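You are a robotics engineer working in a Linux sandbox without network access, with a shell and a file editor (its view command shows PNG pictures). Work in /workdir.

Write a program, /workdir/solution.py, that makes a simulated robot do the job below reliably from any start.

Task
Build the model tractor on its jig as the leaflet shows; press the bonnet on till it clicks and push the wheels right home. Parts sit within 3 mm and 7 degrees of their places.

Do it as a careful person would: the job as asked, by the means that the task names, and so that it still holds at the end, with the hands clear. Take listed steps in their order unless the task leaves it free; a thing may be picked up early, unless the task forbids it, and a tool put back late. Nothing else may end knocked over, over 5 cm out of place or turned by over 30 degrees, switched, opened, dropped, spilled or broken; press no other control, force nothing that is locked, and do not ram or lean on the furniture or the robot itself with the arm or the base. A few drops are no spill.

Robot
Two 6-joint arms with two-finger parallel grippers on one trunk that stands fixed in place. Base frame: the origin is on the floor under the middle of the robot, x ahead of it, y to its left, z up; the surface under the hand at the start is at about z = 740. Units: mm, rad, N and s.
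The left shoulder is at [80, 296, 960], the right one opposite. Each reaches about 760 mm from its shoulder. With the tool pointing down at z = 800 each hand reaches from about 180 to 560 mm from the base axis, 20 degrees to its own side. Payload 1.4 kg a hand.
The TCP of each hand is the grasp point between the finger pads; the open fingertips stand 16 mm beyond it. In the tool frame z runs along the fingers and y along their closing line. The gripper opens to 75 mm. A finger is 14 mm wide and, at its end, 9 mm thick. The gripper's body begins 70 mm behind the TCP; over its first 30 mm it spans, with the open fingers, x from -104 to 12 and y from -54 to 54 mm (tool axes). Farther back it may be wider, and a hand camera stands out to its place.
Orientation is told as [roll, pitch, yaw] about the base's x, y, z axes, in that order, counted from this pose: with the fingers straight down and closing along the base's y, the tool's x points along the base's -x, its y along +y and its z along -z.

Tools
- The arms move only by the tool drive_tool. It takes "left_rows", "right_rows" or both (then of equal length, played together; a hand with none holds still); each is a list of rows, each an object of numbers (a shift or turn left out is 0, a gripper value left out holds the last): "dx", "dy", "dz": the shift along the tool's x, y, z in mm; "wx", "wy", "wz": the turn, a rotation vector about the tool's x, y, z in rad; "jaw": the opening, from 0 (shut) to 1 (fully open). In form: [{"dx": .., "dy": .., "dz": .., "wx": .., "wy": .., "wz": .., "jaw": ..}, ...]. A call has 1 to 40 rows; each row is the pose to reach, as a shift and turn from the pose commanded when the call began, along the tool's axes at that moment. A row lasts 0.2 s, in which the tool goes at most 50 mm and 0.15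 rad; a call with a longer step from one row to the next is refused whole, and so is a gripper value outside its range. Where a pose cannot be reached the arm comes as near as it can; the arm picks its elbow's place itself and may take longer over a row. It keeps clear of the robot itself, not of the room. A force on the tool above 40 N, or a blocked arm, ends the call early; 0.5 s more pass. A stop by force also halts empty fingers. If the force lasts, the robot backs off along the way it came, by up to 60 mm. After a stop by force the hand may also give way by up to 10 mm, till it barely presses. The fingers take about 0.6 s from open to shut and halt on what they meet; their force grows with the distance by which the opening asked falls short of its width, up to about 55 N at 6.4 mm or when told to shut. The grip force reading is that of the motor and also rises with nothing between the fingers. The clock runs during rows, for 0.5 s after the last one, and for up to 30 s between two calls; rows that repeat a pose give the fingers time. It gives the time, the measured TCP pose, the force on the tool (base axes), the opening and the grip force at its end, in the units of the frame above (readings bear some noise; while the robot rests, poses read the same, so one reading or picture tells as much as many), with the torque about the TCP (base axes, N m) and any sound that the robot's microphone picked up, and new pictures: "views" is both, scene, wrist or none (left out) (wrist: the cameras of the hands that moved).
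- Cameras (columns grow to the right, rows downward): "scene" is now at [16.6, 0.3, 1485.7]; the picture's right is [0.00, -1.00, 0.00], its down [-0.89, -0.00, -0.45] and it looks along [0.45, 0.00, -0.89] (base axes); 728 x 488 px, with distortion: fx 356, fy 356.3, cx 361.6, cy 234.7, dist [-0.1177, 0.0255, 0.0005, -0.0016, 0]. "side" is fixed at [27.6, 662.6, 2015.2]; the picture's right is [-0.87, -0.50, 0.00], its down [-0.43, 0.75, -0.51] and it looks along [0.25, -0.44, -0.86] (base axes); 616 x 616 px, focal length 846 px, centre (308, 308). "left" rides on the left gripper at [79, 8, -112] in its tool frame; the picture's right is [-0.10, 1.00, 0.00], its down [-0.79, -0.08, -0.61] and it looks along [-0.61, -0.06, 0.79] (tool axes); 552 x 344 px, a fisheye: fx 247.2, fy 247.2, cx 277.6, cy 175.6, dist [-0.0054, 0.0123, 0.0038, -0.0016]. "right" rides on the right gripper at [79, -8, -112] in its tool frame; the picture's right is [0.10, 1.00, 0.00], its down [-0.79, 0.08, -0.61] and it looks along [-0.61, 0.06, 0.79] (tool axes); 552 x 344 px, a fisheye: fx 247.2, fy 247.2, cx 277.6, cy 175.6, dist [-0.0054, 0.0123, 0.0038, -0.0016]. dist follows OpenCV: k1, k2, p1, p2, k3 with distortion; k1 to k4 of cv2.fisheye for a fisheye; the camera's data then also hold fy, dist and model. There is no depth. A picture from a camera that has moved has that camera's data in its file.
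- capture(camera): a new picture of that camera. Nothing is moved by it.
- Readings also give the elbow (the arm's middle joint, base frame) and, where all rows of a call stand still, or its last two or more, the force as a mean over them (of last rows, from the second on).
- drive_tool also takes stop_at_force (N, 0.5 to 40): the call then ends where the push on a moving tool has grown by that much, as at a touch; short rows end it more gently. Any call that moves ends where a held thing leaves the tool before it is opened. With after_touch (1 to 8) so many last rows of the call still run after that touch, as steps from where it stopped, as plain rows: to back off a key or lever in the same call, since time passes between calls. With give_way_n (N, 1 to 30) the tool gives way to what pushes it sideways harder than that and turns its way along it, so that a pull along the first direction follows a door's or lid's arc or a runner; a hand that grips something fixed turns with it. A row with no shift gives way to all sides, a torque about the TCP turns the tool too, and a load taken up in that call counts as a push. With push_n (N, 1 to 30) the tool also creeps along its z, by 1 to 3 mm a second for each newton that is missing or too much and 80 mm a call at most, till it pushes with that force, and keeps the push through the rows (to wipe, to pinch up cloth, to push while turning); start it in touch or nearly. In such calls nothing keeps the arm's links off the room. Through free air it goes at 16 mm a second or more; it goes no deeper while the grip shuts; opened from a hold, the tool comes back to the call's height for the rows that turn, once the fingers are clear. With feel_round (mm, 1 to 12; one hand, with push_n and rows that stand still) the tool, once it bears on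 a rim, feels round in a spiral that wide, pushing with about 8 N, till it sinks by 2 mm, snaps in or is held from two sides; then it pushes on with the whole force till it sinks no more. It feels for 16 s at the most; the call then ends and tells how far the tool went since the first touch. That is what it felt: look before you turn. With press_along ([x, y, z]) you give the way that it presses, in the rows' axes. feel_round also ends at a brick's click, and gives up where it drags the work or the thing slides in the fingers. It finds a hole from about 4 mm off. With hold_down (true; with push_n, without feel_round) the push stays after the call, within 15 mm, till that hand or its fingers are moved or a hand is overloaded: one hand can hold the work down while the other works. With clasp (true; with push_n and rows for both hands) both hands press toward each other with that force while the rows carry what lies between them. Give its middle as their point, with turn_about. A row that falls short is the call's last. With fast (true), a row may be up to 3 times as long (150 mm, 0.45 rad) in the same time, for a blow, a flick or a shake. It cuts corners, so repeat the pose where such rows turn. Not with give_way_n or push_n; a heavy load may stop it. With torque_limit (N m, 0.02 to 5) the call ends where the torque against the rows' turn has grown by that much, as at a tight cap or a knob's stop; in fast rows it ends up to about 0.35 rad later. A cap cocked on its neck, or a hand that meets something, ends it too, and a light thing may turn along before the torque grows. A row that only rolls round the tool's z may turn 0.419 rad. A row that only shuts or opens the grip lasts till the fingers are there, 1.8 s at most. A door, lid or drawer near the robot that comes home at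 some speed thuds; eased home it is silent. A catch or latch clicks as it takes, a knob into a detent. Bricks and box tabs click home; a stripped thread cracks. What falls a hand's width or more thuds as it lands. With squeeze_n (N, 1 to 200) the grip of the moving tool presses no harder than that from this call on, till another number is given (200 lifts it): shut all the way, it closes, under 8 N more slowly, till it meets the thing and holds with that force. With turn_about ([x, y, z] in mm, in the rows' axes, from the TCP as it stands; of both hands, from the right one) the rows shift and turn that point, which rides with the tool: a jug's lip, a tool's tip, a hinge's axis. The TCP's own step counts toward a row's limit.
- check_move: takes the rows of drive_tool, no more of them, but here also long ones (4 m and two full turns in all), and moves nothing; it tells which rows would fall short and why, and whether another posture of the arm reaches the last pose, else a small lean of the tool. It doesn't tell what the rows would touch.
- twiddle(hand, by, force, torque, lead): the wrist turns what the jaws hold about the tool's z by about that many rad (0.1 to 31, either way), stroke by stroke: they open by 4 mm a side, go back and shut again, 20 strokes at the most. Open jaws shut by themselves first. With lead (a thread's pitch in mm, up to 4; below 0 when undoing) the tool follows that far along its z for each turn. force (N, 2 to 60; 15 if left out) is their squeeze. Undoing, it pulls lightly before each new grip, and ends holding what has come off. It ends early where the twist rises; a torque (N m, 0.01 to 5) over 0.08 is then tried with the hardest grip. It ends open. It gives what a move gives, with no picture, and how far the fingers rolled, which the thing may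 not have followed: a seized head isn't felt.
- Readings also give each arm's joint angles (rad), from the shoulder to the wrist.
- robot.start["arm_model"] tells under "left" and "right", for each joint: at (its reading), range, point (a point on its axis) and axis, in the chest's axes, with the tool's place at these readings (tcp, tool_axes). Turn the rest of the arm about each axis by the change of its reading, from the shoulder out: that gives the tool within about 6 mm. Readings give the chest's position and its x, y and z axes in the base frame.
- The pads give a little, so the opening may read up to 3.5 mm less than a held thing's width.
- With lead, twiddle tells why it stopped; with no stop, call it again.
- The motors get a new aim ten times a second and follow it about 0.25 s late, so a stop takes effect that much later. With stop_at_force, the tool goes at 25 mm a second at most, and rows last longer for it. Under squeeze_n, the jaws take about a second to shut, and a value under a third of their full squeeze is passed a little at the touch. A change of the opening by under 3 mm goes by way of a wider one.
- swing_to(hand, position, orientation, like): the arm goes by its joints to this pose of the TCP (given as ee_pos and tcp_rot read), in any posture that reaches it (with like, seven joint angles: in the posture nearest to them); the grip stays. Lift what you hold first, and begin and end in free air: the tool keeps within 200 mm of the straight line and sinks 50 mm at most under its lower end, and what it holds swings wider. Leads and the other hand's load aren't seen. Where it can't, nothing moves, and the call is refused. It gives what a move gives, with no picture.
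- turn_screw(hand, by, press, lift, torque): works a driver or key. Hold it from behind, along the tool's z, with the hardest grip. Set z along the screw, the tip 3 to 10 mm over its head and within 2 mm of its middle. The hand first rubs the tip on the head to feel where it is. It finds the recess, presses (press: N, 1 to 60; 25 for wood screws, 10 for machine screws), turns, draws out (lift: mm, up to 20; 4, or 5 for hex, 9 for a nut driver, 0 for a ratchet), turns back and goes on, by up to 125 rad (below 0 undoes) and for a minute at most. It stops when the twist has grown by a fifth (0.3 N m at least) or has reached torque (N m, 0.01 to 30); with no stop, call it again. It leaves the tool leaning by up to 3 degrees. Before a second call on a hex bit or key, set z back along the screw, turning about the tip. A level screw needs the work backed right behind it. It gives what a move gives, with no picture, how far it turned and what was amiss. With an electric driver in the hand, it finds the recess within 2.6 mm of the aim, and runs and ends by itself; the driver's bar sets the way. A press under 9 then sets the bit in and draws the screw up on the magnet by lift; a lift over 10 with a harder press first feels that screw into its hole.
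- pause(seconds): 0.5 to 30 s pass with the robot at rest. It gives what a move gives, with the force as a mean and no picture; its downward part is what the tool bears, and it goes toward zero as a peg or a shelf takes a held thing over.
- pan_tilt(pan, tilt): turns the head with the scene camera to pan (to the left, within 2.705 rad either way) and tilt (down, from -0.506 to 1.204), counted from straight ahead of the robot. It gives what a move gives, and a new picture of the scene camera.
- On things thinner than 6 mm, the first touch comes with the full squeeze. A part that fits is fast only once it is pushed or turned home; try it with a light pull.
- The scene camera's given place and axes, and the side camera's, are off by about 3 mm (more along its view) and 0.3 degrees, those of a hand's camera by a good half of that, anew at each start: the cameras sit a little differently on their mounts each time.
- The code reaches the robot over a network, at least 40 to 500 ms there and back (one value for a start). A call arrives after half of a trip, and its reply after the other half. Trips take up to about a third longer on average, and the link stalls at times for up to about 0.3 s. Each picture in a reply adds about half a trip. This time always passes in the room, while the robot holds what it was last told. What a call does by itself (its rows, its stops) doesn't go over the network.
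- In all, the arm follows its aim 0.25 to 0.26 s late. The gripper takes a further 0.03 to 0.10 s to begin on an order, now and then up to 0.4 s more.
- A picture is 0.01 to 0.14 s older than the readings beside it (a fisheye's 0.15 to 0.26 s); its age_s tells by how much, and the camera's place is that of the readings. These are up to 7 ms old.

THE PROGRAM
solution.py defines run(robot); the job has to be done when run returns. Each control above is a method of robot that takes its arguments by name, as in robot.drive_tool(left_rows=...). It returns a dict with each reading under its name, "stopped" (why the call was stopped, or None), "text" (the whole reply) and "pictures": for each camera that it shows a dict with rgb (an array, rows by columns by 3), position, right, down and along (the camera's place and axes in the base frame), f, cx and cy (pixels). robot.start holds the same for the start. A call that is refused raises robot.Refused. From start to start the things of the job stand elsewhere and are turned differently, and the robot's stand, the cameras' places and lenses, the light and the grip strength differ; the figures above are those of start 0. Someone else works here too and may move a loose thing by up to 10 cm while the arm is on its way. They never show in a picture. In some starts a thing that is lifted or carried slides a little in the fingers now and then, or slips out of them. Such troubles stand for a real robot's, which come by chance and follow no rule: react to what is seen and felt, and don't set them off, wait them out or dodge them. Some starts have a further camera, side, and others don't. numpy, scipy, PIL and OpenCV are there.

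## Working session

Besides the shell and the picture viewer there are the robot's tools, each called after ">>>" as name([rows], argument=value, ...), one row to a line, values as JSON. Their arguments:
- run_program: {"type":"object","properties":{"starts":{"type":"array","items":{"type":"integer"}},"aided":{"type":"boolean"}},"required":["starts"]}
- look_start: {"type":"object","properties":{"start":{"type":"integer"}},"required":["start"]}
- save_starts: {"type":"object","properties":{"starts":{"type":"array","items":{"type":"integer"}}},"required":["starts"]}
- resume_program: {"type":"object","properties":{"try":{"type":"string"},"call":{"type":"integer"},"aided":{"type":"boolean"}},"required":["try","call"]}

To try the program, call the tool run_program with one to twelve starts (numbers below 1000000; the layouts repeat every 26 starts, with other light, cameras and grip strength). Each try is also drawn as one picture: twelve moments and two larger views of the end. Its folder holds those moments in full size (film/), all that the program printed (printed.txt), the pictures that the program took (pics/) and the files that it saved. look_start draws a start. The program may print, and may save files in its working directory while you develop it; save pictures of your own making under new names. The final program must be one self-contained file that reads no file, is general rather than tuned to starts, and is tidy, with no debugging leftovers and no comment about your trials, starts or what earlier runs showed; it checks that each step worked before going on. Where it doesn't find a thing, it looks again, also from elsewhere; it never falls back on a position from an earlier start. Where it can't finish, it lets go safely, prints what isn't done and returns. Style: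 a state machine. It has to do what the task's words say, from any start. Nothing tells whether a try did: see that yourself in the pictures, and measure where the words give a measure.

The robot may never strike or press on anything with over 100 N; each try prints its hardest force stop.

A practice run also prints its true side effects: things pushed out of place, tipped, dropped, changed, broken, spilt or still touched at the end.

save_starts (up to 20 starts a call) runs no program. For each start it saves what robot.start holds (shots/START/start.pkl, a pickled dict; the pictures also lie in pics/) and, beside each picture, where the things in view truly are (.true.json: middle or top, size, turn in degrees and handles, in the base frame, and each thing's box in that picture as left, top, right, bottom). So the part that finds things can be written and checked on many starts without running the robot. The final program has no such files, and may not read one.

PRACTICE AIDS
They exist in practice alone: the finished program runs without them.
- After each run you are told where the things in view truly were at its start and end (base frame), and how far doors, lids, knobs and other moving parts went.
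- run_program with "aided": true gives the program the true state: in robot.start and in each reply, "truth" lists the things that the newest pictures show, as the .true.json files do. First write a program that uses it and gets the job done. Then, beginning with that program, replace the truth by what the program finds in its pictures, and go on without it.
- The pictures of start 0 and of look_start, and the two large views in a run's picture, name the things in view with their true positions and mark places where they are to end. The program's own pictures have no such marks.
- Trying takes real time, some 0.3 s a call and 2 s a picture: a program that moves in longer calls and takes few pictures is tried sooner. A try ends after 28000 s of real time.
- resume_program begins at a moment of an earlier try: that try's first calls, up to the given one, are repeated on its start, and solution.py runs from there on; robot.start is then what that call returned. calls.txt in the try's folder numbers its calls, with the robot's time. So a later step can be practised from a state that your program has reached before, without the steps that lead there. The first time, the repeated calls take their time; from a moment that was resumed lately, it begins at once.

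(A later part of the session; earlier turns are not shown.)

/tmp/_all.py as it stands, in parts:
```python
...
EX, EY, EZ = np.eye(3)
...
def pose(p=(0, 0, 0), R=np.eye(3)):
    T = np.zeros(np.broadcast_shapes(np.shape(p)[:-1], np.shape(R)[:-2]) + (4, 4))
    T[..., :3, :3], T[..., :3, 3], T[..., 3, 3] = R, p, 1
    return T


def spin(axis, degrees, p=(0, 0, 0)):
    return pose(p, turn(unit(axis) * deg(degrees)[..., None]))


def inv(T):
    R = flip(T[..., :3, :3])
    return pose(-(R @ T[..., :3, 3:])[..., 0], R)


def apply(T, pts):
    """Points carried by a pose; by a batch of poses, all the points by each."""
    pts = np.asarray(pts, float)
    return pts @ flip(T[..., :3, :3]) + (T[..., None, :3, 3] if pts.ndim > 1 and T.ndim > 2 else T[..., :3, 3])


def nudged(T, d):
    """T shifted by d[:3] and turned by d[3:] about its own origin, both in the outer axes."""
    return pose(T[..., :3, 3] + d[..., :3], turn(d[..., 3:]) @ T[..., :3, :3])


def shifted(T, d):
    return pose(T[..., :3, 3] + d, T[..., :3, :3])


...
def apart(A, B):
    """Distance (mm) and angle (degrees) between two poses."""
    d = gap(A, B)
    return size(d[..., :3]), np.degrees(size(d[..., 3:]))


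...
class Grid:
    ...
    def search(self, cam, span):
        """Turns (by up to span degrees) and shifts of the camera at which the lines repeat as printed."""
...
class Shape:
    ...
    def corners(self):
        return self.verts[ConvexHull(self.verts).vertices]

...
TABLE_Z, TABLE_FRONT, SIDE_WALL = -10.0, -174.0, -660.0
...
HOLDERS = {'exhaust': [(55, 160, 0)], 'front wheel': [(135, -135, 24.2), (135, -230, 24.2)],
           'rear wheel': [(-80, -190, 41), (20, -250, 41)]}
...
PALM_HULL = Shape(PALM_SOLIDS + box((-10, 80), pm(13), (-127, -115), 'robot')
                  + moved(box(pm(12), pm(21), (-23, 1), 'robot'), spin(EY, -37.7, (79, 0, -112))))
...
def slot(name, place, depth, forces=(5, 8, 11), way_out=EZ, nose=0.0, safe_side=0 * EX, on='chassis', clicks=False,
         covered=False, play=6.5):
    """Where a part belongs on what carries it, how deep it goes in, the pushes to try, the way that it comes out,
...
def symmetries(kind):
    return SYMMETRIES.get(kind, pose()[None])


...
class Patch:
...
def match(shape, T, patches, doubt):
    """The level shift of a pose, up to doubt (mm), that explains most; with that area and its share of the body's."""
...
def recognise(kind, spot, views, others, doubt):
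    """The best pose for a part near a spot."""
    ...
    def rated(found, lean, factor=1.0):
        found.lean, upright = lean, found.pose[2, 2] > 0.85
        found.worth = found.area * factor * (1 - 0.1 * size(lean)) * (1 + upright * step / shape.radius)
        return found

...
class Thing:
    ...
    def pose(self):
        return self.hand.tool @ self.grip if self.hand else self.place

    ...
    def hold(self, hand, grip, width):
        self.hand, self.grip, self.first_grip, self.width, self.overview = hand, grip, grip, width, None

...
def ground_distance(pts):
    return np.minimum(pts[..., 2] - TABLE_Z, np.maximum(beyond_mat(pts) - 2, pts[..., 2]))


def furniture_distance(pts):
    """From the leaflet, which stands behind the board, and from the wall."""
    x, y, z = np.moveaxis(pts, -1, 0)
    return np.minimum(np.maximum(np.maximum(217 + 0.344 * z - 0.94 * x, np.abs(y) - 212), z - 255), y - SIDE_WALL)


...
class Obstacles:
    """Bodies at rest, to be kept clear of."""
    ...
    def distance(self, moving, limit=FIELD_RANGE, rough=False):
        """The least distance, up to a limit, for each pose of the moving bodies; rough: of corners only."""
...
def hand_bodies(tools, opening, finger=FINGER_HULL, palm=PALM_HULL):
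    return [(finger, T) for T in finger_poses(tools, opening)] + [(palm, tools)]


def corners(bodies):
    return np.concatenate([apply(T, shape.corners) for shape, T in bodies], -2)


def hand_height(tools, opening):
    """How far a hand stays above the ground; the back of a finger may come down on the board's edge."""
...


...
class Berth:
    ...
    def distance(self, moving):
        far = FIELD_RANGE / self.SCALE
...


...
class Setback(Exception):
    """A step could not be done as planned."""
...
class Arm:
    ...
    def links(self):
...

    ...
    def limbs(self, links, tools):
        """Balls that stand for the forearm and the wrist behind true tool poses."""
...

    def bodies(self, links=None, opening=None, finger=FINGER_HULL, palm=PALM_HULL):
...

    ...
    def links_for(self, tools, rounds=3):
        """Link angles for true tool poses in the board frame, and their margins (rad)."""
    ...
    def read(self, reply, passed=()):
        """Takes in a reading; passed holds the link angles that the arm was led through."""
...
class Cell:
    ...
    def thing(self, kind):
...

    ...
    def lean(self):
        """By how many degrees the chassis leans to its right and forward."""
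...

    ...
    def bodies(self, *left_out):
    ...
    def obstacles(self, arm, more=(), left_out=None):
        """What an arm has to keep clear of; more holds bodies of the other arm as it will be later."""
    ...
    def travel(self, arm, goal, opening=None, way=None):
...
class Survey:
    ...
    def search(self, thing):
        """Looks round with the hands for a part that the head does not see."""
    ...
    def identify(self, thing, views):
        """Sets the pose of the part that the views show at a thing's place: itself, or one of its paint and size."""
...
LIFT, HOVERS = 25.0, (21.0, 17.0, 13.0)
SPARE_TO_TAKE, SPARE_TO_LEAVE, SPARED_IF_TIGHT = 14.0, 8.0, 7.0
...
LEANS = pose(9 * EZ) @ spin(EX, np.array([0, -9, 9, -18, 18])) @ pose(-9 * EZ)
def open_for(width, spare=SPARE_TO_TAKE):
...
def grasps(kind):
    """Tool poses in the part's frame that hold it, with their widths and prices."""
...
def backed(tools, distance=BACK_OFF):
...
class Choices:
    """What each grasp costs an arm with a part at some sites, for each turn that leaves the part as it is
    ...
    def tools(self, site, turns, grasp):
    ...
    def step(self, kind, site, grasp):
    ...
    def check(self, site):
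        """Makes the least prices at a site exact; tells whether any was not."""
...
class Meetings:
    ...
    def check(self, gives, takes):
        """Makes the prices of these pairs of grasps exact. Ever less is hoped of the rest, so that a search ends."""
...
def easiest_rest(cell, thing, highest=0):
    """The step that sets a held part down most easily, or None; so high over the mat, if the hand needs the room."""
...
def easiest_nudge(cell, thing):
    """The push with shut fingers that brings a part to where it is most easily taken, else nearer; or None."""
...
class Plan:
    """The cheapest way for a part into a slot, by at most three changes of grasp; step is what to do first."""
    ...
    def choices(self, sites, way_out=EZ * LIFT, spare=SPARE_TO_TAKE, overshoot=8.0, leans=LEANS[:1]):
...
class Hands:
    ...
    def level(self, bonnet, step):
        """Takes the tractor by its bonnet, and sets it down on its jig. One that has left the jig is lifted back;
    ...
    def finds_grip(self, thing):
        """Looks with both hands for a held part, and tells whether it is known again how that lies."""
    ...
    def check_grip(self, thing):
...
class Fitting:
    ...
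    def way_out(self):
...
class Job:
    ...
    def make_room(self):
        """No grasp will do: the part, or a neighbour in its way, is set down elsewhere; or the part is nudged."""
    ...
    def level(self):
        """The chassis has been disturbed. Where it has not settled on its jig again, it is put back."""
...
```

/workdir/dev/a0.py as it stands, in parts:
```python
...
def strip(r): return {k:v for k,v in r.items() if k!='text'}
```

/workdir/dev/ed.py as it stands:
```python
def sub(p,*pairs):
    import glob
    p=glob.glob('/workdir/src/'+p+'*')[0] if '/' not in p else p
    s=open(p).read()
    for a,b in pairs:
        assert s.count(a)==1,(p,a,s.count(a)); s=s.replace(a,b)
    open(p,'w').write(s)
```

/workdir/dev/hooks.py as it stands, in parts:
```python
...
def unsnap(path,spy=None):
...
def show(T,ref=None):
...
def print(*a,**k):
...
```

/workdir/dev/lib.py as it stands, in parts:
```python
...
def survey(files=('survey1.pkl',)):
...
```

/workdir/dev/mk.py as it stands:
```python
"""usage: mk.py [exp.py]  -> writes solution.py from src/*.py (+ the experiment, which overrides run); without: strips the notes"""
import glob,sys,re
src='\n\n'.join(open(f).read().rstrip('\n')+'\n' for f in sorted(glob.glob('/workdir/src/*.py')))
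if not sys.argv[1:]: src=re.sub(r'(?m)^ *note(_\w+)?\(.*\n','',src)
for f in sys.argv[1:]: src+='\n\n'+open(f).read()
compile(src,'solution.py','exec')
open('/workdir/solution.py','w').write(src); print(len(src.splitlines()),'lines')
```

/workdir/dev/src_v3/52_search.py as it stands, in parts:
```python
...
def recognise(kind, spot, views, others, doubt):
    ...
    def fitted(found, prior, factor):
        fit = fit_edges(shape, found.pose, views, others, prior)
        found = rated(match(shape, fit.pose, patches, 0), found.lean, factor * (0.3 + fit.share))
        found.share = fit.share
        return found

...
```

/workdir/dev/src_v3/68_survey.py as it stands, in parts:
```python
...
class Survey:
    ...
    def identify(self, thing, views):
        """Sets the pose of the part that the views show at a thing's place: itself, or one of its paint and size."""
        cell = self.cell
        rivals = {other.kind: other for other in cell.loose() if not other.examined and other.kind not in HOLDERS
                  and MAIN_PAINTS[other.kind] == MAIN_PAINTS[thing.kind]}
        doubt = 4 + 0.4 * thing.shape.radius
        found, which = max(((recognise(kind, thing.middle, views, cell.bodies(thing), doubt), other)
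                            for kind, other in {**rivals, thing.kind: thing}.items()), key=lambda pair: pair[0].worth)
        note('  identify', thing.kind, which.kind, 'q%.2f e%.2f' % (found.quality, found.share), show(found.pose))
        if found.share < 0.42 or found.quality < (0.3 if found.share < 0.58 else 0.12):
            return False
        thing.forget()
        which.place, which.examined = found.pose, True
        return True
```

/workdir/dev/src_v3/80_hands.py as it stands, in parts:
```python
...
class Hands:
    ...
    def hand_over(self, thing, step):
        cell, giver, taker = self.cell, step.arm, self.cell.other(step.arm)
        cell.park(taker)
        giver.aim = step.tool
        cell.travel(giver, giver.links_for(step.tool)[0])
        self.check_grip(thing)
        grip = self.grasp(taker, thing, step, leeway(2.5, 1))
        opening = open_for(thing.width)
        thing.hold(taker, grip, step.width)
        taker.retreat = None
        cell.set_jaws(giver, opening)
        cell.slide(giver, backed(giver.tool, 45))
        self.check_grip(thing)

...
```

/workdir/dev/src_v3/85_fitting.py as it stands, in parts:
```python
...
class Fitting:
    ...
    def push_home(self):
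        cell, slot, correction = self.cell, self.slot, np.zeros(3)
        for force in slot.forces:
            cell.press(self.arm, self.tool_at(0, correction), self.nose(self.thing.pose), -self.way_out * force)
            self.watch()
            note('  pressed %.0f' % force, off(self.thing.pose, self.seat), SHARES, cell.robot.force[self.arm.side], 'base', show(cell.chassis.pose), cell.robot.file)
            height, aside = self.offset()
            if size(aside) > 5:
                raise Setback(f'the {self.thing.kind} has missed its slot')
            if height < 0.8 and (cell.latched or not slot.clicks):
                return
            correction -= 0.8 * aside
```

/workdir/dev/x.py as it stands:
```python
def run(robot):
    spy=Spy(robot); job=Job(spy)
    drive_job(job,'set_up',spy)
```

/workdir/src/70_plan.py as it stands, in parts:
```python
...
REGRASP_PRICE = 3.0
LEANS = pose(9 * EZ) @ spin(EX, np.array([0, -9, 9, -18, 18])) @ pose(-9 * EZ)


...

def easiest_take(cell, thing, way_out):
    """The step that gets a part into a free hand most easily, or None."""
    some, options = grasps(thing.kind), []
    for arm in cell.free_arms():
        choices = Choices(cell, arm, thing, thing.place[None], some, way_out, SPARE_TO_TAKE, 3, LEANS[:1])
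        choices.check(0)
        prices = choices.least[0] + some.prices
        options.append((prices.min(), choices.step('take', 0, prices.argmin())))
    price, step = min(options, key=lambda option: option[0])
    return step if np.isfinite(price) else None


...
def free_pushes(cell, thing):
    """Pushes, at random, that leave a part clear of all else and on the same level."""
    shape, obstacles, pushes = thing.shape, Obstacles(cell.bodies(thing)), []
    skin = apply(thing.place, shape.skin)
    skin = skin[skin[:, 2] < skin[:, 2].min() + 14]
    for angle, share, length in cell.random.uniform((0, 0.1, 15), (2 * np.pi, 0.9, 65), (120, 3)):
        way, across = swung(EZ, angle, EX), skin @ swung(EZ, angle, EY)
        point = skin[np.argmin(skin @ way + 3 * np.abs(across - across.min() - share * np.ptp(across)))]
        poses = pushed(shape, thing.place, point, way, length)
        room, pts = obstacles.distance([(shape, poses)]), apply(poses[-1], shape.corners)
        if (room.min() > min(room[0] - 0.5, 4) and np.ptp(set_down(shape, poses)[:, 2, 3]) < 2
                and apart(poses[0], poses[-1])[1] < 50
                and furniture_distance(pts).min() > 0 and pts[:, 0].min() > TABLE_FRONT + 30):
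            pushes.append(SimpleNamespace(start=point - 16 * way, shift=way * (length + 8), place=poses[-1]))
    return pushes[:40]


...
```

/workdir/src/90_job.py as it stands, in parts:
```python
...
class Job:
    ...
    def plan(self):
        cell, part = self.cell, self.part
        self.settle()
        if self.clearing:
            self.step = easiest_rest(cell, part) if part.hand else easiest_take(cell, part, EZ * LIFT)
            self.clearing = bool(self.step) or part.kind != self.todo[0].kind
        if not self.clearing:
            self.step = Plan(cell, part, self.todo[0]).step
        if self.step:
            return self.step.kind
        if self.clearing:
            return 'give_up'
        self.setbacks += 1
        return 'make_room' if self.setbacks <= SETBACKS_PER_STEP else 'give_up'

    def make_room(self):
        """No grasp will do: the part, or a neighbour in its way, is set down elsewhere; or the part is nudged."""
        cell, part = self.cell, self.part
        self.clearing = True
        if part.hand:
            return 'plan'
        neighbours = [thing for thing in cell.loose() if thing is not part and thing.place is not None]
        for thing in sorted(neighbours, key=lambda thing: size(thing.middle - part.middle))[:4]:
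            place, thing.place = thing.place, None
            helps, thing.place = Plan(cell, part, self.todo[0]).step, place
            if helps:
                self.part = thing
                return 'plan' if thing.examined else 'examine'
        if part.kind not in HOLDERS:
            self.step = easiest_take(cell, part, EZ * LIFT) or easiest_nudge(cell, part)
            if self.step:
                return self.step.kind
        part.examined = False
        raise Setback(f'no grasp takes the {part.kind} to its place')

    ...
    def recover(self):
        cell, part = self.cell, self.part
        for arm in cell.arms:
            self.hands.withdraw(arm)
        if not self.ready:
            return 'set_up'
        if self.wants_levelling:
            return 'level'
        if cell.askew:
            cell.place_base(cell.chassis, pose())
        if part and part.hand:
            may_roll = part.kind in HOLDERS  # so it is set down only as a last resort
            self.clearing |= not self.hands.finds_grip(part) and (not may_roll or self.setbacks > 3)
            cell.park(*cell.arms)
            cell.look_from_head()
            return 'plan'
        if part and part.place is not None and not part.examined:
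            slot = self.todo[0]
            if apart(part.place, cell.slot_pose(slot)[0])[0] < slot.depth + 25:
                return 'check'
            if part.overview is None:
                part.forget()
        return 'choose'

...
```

```bash
cd /workdir; python3 - <<'E'
exec(open('/workdir/dev/ed.py').read())
sub('52_',("""        found = rated(match(shape, fit.pose, patches, 0), found.lean, factor * (0.3 + fit.share))
""","""        sunk = max(-3.5 - ground_distance(apply(fit.pose, shape.skin)).min(), 0)
        found = rated(match(shape, fit.pose, patches, 0), found.lean, factor * (0.3 + fit.share) / (1 + sunk / 5))
"""))
sub('68_',("""        note('  identify', thing.kind""","""        again = recognise(which.kind, apply(found.pose, which.shape.middle), views, cell.bodies(thing), doubt)
        found = again if again.worth > found.worth else found
        note('  identify', thing.kind"""))
E
cat > dev/h6.py <<'E'
exec(open('/workdir/dev/world.py').read())
def note(*a): pass
runs=sorted(glob.glob('/workdir/runs/050_start*'))[::-1]+sorted(glob.glob('/workdir/runs/048_start*'))
for run in runs[int(sys.argv[1])::2]:
    fs=sorted(glob.glob(run+'/snap_*.pkl'),key=os.path.getmtime); n=0
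    for a,b in zip(fs,fs[1:]):
        if not a.endswith('_examine.pkl'): continue
        j0,_=unsnap(a)
        if j0.part.kind in HOLDERS or n>9: continue
        j1,_=unsnap(b); c0,c1=j0.cell,j1.cell
        last=c0.views[-1].cam; k=next(k for k in range(len(c1.views)) if np.allclose(c1.views[-1-k].cam,last))
        if k<2: continue
        views=c1.views[-k:]
        for t0,t1 in zip(c0.things,c1.things):
            if t1.examined and not t0.examined and t0.kind not in HOLDERS and t0.place is not None:
                n+=1; old=t1.place; ok=j0.survey.identify(t0,views)
                if not ok or t0.place is None: print(run[-12:],t0.kind,'REJECTED/other',ok); continue
                d,ang=apart(t0.place,old@symmetries(t0.kind))
                if ang.min()>6 or d[ang.argmin()]>2: print(run[-12:],t0.kind,show(old),'->',show(t0.place),'%.1f %.0f'%(d[ang.argmin()],ang.min()))
    print(run[-12:],n,'done')
E
(OMP_NUM_THREADS=1 timeout 280 python3 -u dev/h6.py 0 > /tmp/h6_0.txt 2>&1 &) 
cat > dev/h7.py <<'E'
exec(open('/workdir/dev/world.py').read())
for n in (396,415,438,457):
    job,state=unsnap(f'/workdir/runs/050_start335/snap_{n:04d}_make_room.pkl'); cell=job.cell; th=job.part; some=grasps(th.kind)
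    print(n,show(th.place))
    arm=cell.arms[0]; sy=symmetries(th.kind); obs=Obstacles(cell.bodies(th))
    T=(th.place@sy[:,None,None]@some.tools[None,:,None]@LEANS[None,None]).reshape(-1,4,4); W=np.broadcast_to(some.widths[None,:,None],(len(sy),len(some.widths),5)).ravel(); L=np.arange(len(W))%5
    k=T[:,2,2]<0.2; T,W,L=T[k],W[k],L[k]; m=arm.links_for(T,1)[1]; k=m>-0.02; T,W,L=T[k],W[k],L[k]
    O=open_for(W); g=hand_height(T,O); k=g>-6; T,W,L,O,g=T[k],W[k],L[k],O[k],g[k]
    ends=np.stack([T,backed(T),shifted(T,EZ*LIFT),shifted(T,-3*EZ)]); links,m=arm.links_for(ends,1); m=m.min(0)
    bulk=corners(arm.limbs(links[:3],ends[:3])+[(PALM_HULL,ends[:3])]); whole=np.concatenate([bulk,corners(hand_bodies(ends[:3],O)[:2])],-2)
    gb=ground_distance(bulk).min((0,2)); fu=furniture_distance(whole).min((0,2))
    room=np.min([obs.distance(hand_bodies(P,open_for(W,7)),9.0) for P in (T,backed(T,21),backed(T),shifted(T,EZ*LIFT))],0)
    bad=np.maximum(-2-g,0)+np.maximum(-1-fu,0)+100*np.maximum(0.025-m,0)+np.maximum(1-gb,0)+np.maximum(-1.8-room,0)
    for i in np.argsort(bad)[:5]: print('    bad %.1f'%bad[i],'w',W[i],'lean',L[i],'ground %.1f bulk %.1f leaflet %.1f margin %.2f room %.1f'%(g[i],gb[i],fu[i],m[i],room[i]),T[i,:3,2],T[i,:3,0])
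E
OMP_NUM_THREADS=1 timeout 100 python3 -u dev/h7.py | cat; (OMP_NUM_THREADS=1 timeout 260 python3 -u dev/h6.py 1 > /tmp/h6_1.txt 2>&1 &) ; grep -h "examine mudguard, left\|identify mudguard\|nudge\|plan.*take\|take mudguard, left" runs/04[05]_start2[38][13]/log.txt runs/038_start205/log.txt runs/032_start23/log.txt | grep -A14 "(18[12].. 108" | grep -v "^\[" | cut -c1-120 | head -50
```

```text
396 (182.3 108.2 3.3|-15.6 73.3 37.7)
    bad 0.4 w 18.4 lean 3 ground -2.4 bulk 9.6 leaflet 0.9 margin 0.40 room 9.0 [ 0.4 -0.8 -0.5] [-0.9 -0.3 -0.2]
    bad 0.8 w 18.4 lean 3 ground -2.8 bulk 3.6 leaflet -0.2 margin 0.46 room 9.0 [ 0.5 -0.7 -0.5] [-0.8 -0.5 -0.3]
    bad 1.1 w 18.4 lean 3 ground -3.1 bulk 5.6 leaflet 12.6 margin 0.51 room 9.0 [ 0.5 -0.7 -0.5] [-0.8 -0.5 -0.3]
    bad 1.8 w 18.4 lean 3 ground -3.8 bulk 6.6 leaflet 2.7 margin 0.45 room 9.0 [ 0.5 -0.7 -0.5] [-0.9 -0.4 -0.3]
    bad 1.9 w 18.4 lean 3 ground -3.9 bulk 1.2 leaflet 20.6 margin 0.59 room 5.5 [ 0.7 -0.6 -0.4] [-0.7 -0.6 -0.3]
415 (186.2 118.1 1.8|-12.6 78.6 15.3)
    bad 0.0 w 63.8 lean 2 ground -1.3 bulk 13.8 leaflet 1.6 margin 0.32 room 1.9 [ 0.7  0.1 -0.7] [-0.7 -0.2 -0.7]
    bad 0.0 w 63.8 lean 2 ground -1.6 bulk 37.9 leaflet 0.4 margin 0.17 room 9.0 [ 0.6  0.  -0.8] [-0.8 -0.3 -0.6]
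    bad 3.4 w 63.8 lean 4 ground -5.4 bulk 8.7 leaflet 8.3 margin 0.42 room 4.1 [ 0.7 -0.1 -0.7] [-0.7 -0.2 -0.7]
    bad 3.7 w 63.8 lean 0 ground 1.5 bulk 17.1 leaflet -4.7 margin 0.16 room -0.5 [ 0.7  0.2 -0.7] [-0.7 -0.2 -0.7]
    bad 3.8 w 63.8 lean 2 ground -5.8 bulk 9.3 leaflet -0.7 margin 0.32 room -0.0 [ 0.7  0.1 -0.7] [-0.7 -0.2 -0.7]
438 (181.1 112.2 2.1|-15.0 78.1 17.0)
    bad 0.0 w 63.8 lean 2 ground -1.6 bulk 37.5 leaflet 4.1 margin 0.19 room 4.8 [ 0.6  0.1 -0.8] [-0.8 -0.3 -0.6]
    bad 0.7 w 63.8 lean 2 ground -2.7 bulk 13.3 leaflet 5.3 margin 0.32 room -1.2 [ 0.7  0.1 -0.7] [-0.6 -0.3 -0.7]
    bad 1.6 w 63.8 lean 0 ground -3.6 bulk 16.8 leaflet -0.9 margin 0.15 room -1.7 [ 0.7  0.2 -0.7] [-0.6 -0.3 -0.7]
    bad 3.3 w 63.8 lean 2 ground -5.3 bulk 21.7 leaflet 0.6 margin 0.25 room 3.6 [ 0.7  0.1 -0.7] [-0.7 -0.3 -0.7]
    bad 3.4 w 63.8 lean 4 ground -5.4 bulk 8.0 leaflet 12.0 margin 0.42 room -0.6 [ 0.8 -0.1 -0.7] [-0.6 -0.3 -0.7]
457 (197.8 109.9 1.9|-13.6 78.5 15.9)
    bad 5.5 w 63.8 lean 4 ground -5.5 bulk 8.5 leaflet -3.0 margin 0.36 room 9.0 [ 0.7 -0.1 -0.7] [-0.7 -0.2 -0.7]
    bad 8.7 w 63.8 lean 2 ground -1.4 bulk 13.7 leaflet -9.7 margin 0.25 room 0.7 [ 0.7  0.1 -0.7] [-0.7 -0.2 -0.7]
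    bad 14.9 w 63.8 lean 2 ground -5.9 bulk 9.2 leaflet -12.0 margin 0.25 room -0.2 [ 0.7  0.1 -0.7] [-0.7 -0.2 -0.7]
    bad 16.9 w 63.8 lean 2 ground -5.4 bulk 22.1 leaflet -14.5 margin 0.17 room 9.0 [ 0.7  0.1 -0.7] [-0.7 -0.3 -0.7]
    bad 20.6 w 63.8 lean 4 ground -4.0 bulk -17.1 leaflet -1.4 margin 0.44 room 6.0 [ 0.8 -0.  -0.5] [-0.5 -0.2 -0.8]
  identify mudguard mudguard q0.98 e0.79 (181.9 108.7 3.7|-16.0 73.4 37.6)
  nudges 32 [ 6.3  6.5  8.8  9.  10.4 11.4] [50.6, 50.9]
  identify mudguard mudguard q0.98 e0.80 (181.0 116.4 3.3|-15.8 73.0 37.0)
  nudges 30 [ 5.3  6.4  7.2  9.5 10.  11.5] [6.2, 5.5, 10.4, 9.6]
  identify mudguard mudguard q0.98 e0.76 (180.5 126.1 3.2|-13.4 73.7 34.0)
  nudges 36 [ 5.5  5.6  6.1 10.5 10.6 11.1] [5.6, 6.2, 14.7, 49.4]
  identify mudguard mudguard q0.98 e0.76 (179.9 128.3 3.3|-13.1 73.1 33.4)
  nudges 34 [5.5 5.6 5.8 5.9 8.1 9.4] [6.0, 5.6, 5.8, 6.0]
--
  identify mudguard mudguard q0.98 e0.73 (182.2 108.2 2.9|-16.0 72.6 37.9)
  nudges 31 [5.3 5.9 6.  6.4 6.8 9.2] [6.0, 5.5, 6.6, 6.0]
  identify mudguard mudguard q0.97 e0.78 (180.8 132.5 3.5|-14.9 72.9 35.8)
  nudges 36 [5.4 5.4 5.5 5.5 6.1 6.5] [5.5, 8.0, 10.7, 11.0]
  identify mudguard mudguard q0.80 e0.40 (228.2 175.4 -3.3|70.2 30.2 -131.9)
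  identify mudguard mudguard q0.66 e0.29 (228.5 175.2 -2.2|76.8 21.7 -129.8)
  identify mudguard mudguard q0.70 e0.34 (228.8 168.6 1.1|76.6 15.8 -136.5)
  identify mudguard mudguard q0.98 e0.71 (183.8 144.9 3.2|-14.8 73.0 35.9)
  nudges 31 [5.4 5.4 5.7 6.  6.  6.1] [6.7, 8.5, 49.5, 50.2]
--
  identify mudguard mudguard q0.97 e0.62 (182.1 108.3 3.2|-16.0 73.3 37.8)
  nudges 35 [1.5 2.3 2.4 2.4 2.7 3. ] [2.7, 50.3, 50.1]
  identify mudguard mudguard q0.96 e0.67 (169.1 93.1 3.1|-12.3 73.0 32.0)
  plan 8.5 take/right hand_over/right insert/left
  plan 1.2 take/right insert/right
  plan 1.1 take/right insert/right
  plan 1.1 take/right insert/right
  plan 0.9 take/right insert/right
  plan 0.1 take/right insert/right
  plan 0.1 take/right insert/right
  plan 0.1 take/right insert/right
  plan 0.1 take/right insert/right
--
  identify mudguard mudguard q0.98 e0.65 (182.4 108.2 3.2|-16.5 72.7 38.1)
  nudges 33 [2.9 3.  3.2 3.4 4.2 5.3] [49.5, 49.9, 49.4, 49.5]
  identify mudguard mudguard q0.97 e0.75 (180.6 123.4 1.9|-14.2 78.4 18.0)
  nudges 13 [1.2 1.4 1.9 2.1 3.3 3.8] [1.3, 1.5, 1.9, 2.1]
  identify mudguard mudguard q0.97 e0.78 (181.9 140.2 1.8|-14.2 78.5 17.4)
  nudges 15 [1.1 1.1 1.3 1.5 1.5 1.7] [1.5, 1.7, 2.0, 4.7, 4.7]
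  identify mudguard mudguard q0.98 e0.78 (182.6 141.4 2.1|-14.4 78.4 17.4)
  nudges 15 [1.1 1.2 1.3 1.3 1.4 1.4] [1.3, 2.5, 1.3, 1.5]
```

```bash
cd /workdir; cat /tmp/h6_0.txt /tmp/h6_1.txt | grep -v done; grep -c done /tmp/h6_*.txt; cat > dev/h8.py <<'E'
exec(open('/workdir/dev/world.py').read())
job,state=unsnap(f'/workdir/runs/050_start335/snap_0396_make_room.pkl'); cell=job.cell; th=job.part; some=grasps(th.kind)
P=[(182.3,108.2,3.3,-15.6,73.3,37.7),(186.2,118.1,1.8,-12.6,78.6,15.3),(181.1,112.2,2.1,-15.0,78.1,17.0),(180.6,123.4,1.9,-14.2,78.4,18.0),(181.9,140.2,1.8,-14.2,78.5,17.4),(181.0,116.4,3.3,-15.8,73.0,37.0),(180.5,126.1,3.2,-13.4,73.7,34.0),(180.8,132.5,3.5,-14.9,72.9,35.8),(183.8,144.9,3.2,-14.8,73.0,35.9)]
def leans(ds): return pose(9*EZ)@spin(EX,np.array(ds))@pose(-9*EZ)
for p in P:
    th.place=nudged(pose(),np.r_[p[:3],np.radians(p[3:])]); o=[]
    for ds in ([0],[0,-9,9,-18,18],[0,-3,3,-6.4,6.4,-9,9,-13,13,-15.5,15.5]):
        best=(np.inf,)
        for arm in cell.arms:
            c=Choices(cell,arm,th,th.place[None],some,EZ*LIFT,SPARE_TO_TAKE,3,leans(ds)); c.check(0); pr=c.least[0]+some.prices
            if pr.min()<best[0]: s=c.step('take',0,pr.argmin()); best=(round(pr.min(),1),arm.side,s.width,round(np.degrees(np.arcsin(s.lean[1,2])),1))
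        o.append(best)
    print(p,o)
E
OMP_NUM_THREADS=1 timeout 100 python3 -u dev/h8.py | sed 's/np.float64//g'
```

```text
050_start358 engine (-156.1 -81.8 11.7|21.2 -177.5 0.7) -> (-145.9 -79.5 0.9|119.9 13.8 -120.6) 15.0 89
/tmp/h6_0.txt:1
/tmp/h6_1.txt:1
(182.3, 108.2, 3.3, -15.6, 73.3, 37.7) [(inf,), (inf,), (inf,)]
(186.2, 118.1, 1.8, -12.6, 78.6, 15.3) [(inf,), (inf,), ((18.2), 'left', (63.8), (-6.4))]
(181.1, 112.2, 2.1, -15.0, 78.1, 17.0) [(inf,), (inf,), ((14.9), 'left', (63.8), (-6.4))]
(180.6, 123.4, 1.9, -14.2, 78.4, 18.0) [(inf,), (inf,), ((16.3), 'left', (63.8), (-6.4))]
(181.9, 140.2, 1.8, -14.2, 78.5, 17.4) [(inf,), (inf,), ((11.7), 'left', (63.8), (-6.4))]
(181.0, 116.4, 3.3, -15.8, 73.0, 37.0) [(inf,), (inf,), (inf,)]
(180.5, 126.1, 3.2, -13.4, 73.7, 34.0) [(inf,), (inf,), (inf,)]
(180.8, 132.5, 3.5, -14.9, 72.9, 35.8) [(inf,), (inf,), (inf,)]
(183.8, 144.9, 3.2, -14.8, 73.0, 35.9) [(inf,), (inf,), ((10.3), 'left', (18.4), (13.0))]
```

```bash
cd /workdir; python3 - <<'E'
import glob,re
for f in sorted(glob.glob('/workdir/runs/0[45][0-9]_*/log.txt')):
    L=open(f).read().split('\n'); name=''
    for i,l in enumerate(L):
        if re.match(r'\[\d+\] release',l) and 'pressed' in L[i-1]:
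            v=[float(x) for x in re.search(r'\[(.*?)\|',L[i-1]).group(1).split()]
            h=abs(v[0]) if 'wheel,' in l else v[2]
            if h>2.2: print(f.split('/')[3],l,v,[x.strip()[:75] for x in L[i+1:i+4] if 'seating' in x][:1])
E
cat src/47_slots.py; cat /tmp/h6_0.txt /tmp/h6_1.txt | grep -v done; grep -c done /tmp/h6_*.txt
```

```text
043_start261 [644] release front wheel, left [2.3, 0.0, -0.1] ['seating front wheel, left [-0.2 -0.0 -0.2|0.4 0.3 -1.4] 0.67 233 pics/698_l']
044_start279 [618] release front wheel, left [-7.3, -0.1, 0.4] ['seating front wheel, left [-6.5 -0.0 -0.2|-0.1 0.4 -0.0] 0.68 252 pics/673_']
048_start330 [177] release bonnet [1.2, 0.5, 4.8] ['seating bonnet [-0.4 0.6 1.2|0.2 0.9 -0.4] 0.75 295 pics/214_right.png']
050_start353 [360] release steering wheel [1.9, 2.5, 5.8] ['seating steering wheel [0.3 -0.7 -1.2|-0.4 4.5 -0.2] 0.31 318 pics/407_left']
# ----------------------------------------------------------------------------------------------
# The leaflet's steps
# ----------------------------------------------------------------------------------------------
def slot(name, place, depth, forces=(5, 8, 11), way_out=EZ, nose=0.0, safe_side=0 * EX, on='chassis', clicks=False,
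         covered=False, play=6.5):
    """Where a part belongs on what carries it, how deep it goes in, the pushes to try, the way that it comes out,
    how far its leading face lies from its origin, a shift toward where a miss does not tip the chassis,
    and by how many degrees it may seem to sit turned."""
    return SimpleNamespace(name=name, kind=name.split(',')[0], place=place, depth=depth, forces=forces, way_out=way_out,
                           nose=nose, safe_side=safe_side, on=on, clicks=clicks, covered=covered, play=play)


SIDES = ((1, 'right'), (-1, 'left'))
AXLE_PUSHES = (3, 3.5, 4)  # a harder push from the side would shove the chassis off its jig
SLOTS = [
    slot('radiator', pose((0, 80.9, 45.9)), 5.8, covered=True),
    slot('engine', pose((0, 39.8, 46.7)), 4.7, covered=True),
    slot('bonnet', pose((0, 44.8, 71.9)), 14, (14, 22, 31), safe_side=0.5 * EX, clicks=True),
    slot('exhaust', pose((0, 17.1, 22.0)), 9.6, on='bonnet'),
    slot('seat', pose((0, -56, 63.7)), 9.0),
    slot('steering wheel', pose((0, -16, 93.9)), 11.3, play=5.2),
    *[slot(f'mudguard, {side}', spin(EZ, 90 - 90 * s, (28 * s, -55, 58.7)), 10.0) for s, side in SIDES],
    *[slot(f'front wheel, {side}', pose((40.2 * s, 70, 31.8)), 16.4, AXLE_PUSHES, s * EX, 6.5) for s, side in SIDES],
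    *[slot(f'rear wheel, {side}', pose((47 * s, -55.1, 50.4)), 24.2, AXLE_PUSHES, s * EX, 10.9) for s, side in SIDES],
]
050_start358 engine (-156.1 -81.8 11.7|21.2 -177.5 0.7) -> (-145.9 -79.5 0.9|119.9 13.8 -120.6) 15.0 89
050_start353 steering wheel (6.0 320.7 9.4|19.5 -178.2 12.9) -> (6.0 317.2 -9.1|-4.7 8.9 132.2) 18.8 180
/tmp/h6_0.txt:3
/tmp/h6_1.txt:2
```

```bash
cd /workdir; python3 - <<'E'
exec(open('/workdir/dev/ed.py').read())
sub('70_',("""LEANS = pose(9 * EZ) @ spin(EX, np.array([0, -9, 9, -18, 18])) @ pose(-9 * EZ)
""","""LEANS, FINE_LEANS = (pose(9 * EZ) @ spin(EX, np.array(degrees)) @ pose(-9 * EZ)
                     for degrees in ((0, -9, 9, -18, 18), (0, -3, 3, -6.4, 6.4, -9, 9, -13, 13, -15.5, 15.5)))
"""),
("def easiest_take(cell, thing, way_out):","def easiest_take(cell, thing, way_out, leans=LEANS[:1]):"),
("some, way_out, SPARE_TO_TAKE, 3, LEANS[:1])\n        choices.check(0)\n        prices = choices.least[0] + some.prices","some, way_out, SPARE_TO_TAKE, 3, leans)\n        choices.check(0)\n        prices = choices.least[0] + some.prices"),
('''    """Pushes, at random, that leave a part clear of all else and on the same level."""''',
 '''    """Pushes, at random, that leave a part clear of all else and on the same level, whether it turns or not."""'''),
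("""    skin = skin[skin[:, 2] < skin[:, 2].min() + 14]
""","""    least_room = min(furniture_distance(apply(thing.place, shape.corners)).min() - 1.5, 0)
    skin = skin[skin[:, 2] < skin[:, 2].min() + 14]
"""),
("""        room, pts = obstacles.distance([(shape, poses)]), apply(poses[-1], shape.corners)
""","""        room = obstacles.distance([(shape, poses)])
        pts = apply(np.array([poses[-1], shifted(thing.place, way * length)]), shape.corners)
"""),
("furniture_distance(pts).min() > 0 and pts[:, 0].min() > TABLE_FRONT + 30","furniture_distance(pts).min() > least_room and pts[..., 0].min() > TABLE_FRONT + 30"))
sub('80_',("""        cell.travel(giver, giver.links_for(step.tool)[0])
        self.check_grip(thing)
""","""        cell.travel(giver, giver.links_for(step.tool)[0])
        planned_grip = thing.first_grip
        self.check_grip(thing)
        if thing.first_grip is not planned_grip:
            raise Setback(f'the {thing.kind} has turned in the hand')
"""))
sub('85_',("""            correction -= 0.8 * aside
""","""            correction -= 0.8 * aside
        if height > 4 and slot.way_out[2] and not slot.clicks:
            raise Setback(f'the {self.thing.kind} does not go home')
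"""))
sub('90_',("""            self.step = easiest_rest(cell, part) if part.hand else easiest_take(cell, part, EZ * LIFT)
""","""            self.step = (easiest_rest(cell, part, 3 * self.setbacks) if part.hand
                         else easiest_take(cell, part, EZ * LIFT, FINE_LEANS))
"""),
("self.step = easiest_take(cell, part, EZ * LIFT) or easiest_nudge(cell, part)","""self.step = (easiest_take(cell, part, EZ * LIFT) or easiest_take(cell, part, EZ * LIFT, FINE_LEANS)
                         or easiest_nudge(cell, part))"""),
("""            may_roll = part.kind in HOLDERS  # so it is set down only as a last resort
            self.clearing |= not self.hands.finds_grip(part) and (not may_roll or self.setbacks > 3)
""","""            unknown, often = not self.hands.finds_grip(part), self.setbacks % 4 == 3
            may_roll = part.kind in HOLDERS  # so it is set down for a new look only as a last resort
            self.clearing |= (unknown and often) if may_roll else (unknown or often)
"""))
E
cat > dev/h9.py <<'E'
exec(open('/workdir/dev/world.py').read())
for n in (396,415,438):
    job,state=unsnap(f'/workdir/runs/050_start335/snap_{n:04d}_make_room.pkl'); t=time.time()
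    try: st=job.make_room(); print(n,st,getattr(job.step,'shift',None),getattr(job.step,'width',None),'%.0fs'%(time.time()-t))
    except Setback as e: print(n,e)
    if st=='take':
        s=job.step; th=job.part; th.hold(s.arm,inv(s.grasp),s.width); print('   rest',[bool(easiest_rest(job.cell,th,h)) for h in (0,6,12)], Plan(job.cell,th,job.todo[0]).price)
job,state=unsnap('/workdir/runs/050_start358/snap_0119_recover.pkl'); print([bool(easiest_rest(job.cell,job.part,h)) for h in (0,6,12,18,24,30)])
E
OMP_NUM_THREADS=1 timeout 200 python3 -u dev/h9.py | cat; cat /tmp/h6_0.txt /tmp/h6_1.txt | grep -v done; grep -c done /tmp/h6_*.txt
```

```text
  nudges 33 [ 5.8  5.8  5.8  6.2  9.2 10.1] [6.6, 6.6, 49.6, 50.0]
396 nudge [-0.5 49.   0. ] None 7s
415 take None 63.8 1s
  plan 5.1 hand_over/left insert/right
   rest [True, True, True] 5.124993324279785
438 take None 63.8 1s
  plan 8.8 hand_over/left insert/right
   rest [True, True, True] 8.766464233398438
[False, False, False, False, True, True]
050_start358 engine (-156.1 -81.8 11.7|21.2 -177.5 0.7) -> (-145.9 -79.5 0.9|119.9 13.8 -120.6) 15.0 89
050_start335 steering wheel REJECTED/other True
050_start353 steering wheel (6.0 320.7 9.4|19.5 -178.2 12.9) -> (6.0 317.2 -9.1|-4.7 8.9 132.2) 18.8 180
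/tmp/h6_0.txt:6
/tmp/h6_1.txt:4
```

```bash
cd /workdir; pkill -f h6.py; python3 dev/mk.py; python3 dev/lint.py; cp solution.py dev/final_v4.py; rm -rf dev/src_v4; cp -r src dev/src_v4; python3 dev/mk.py dev/hooks.py dev/x.py
```

```text
3076 lines
unused def run 3073
long lines []
3203 lines
```

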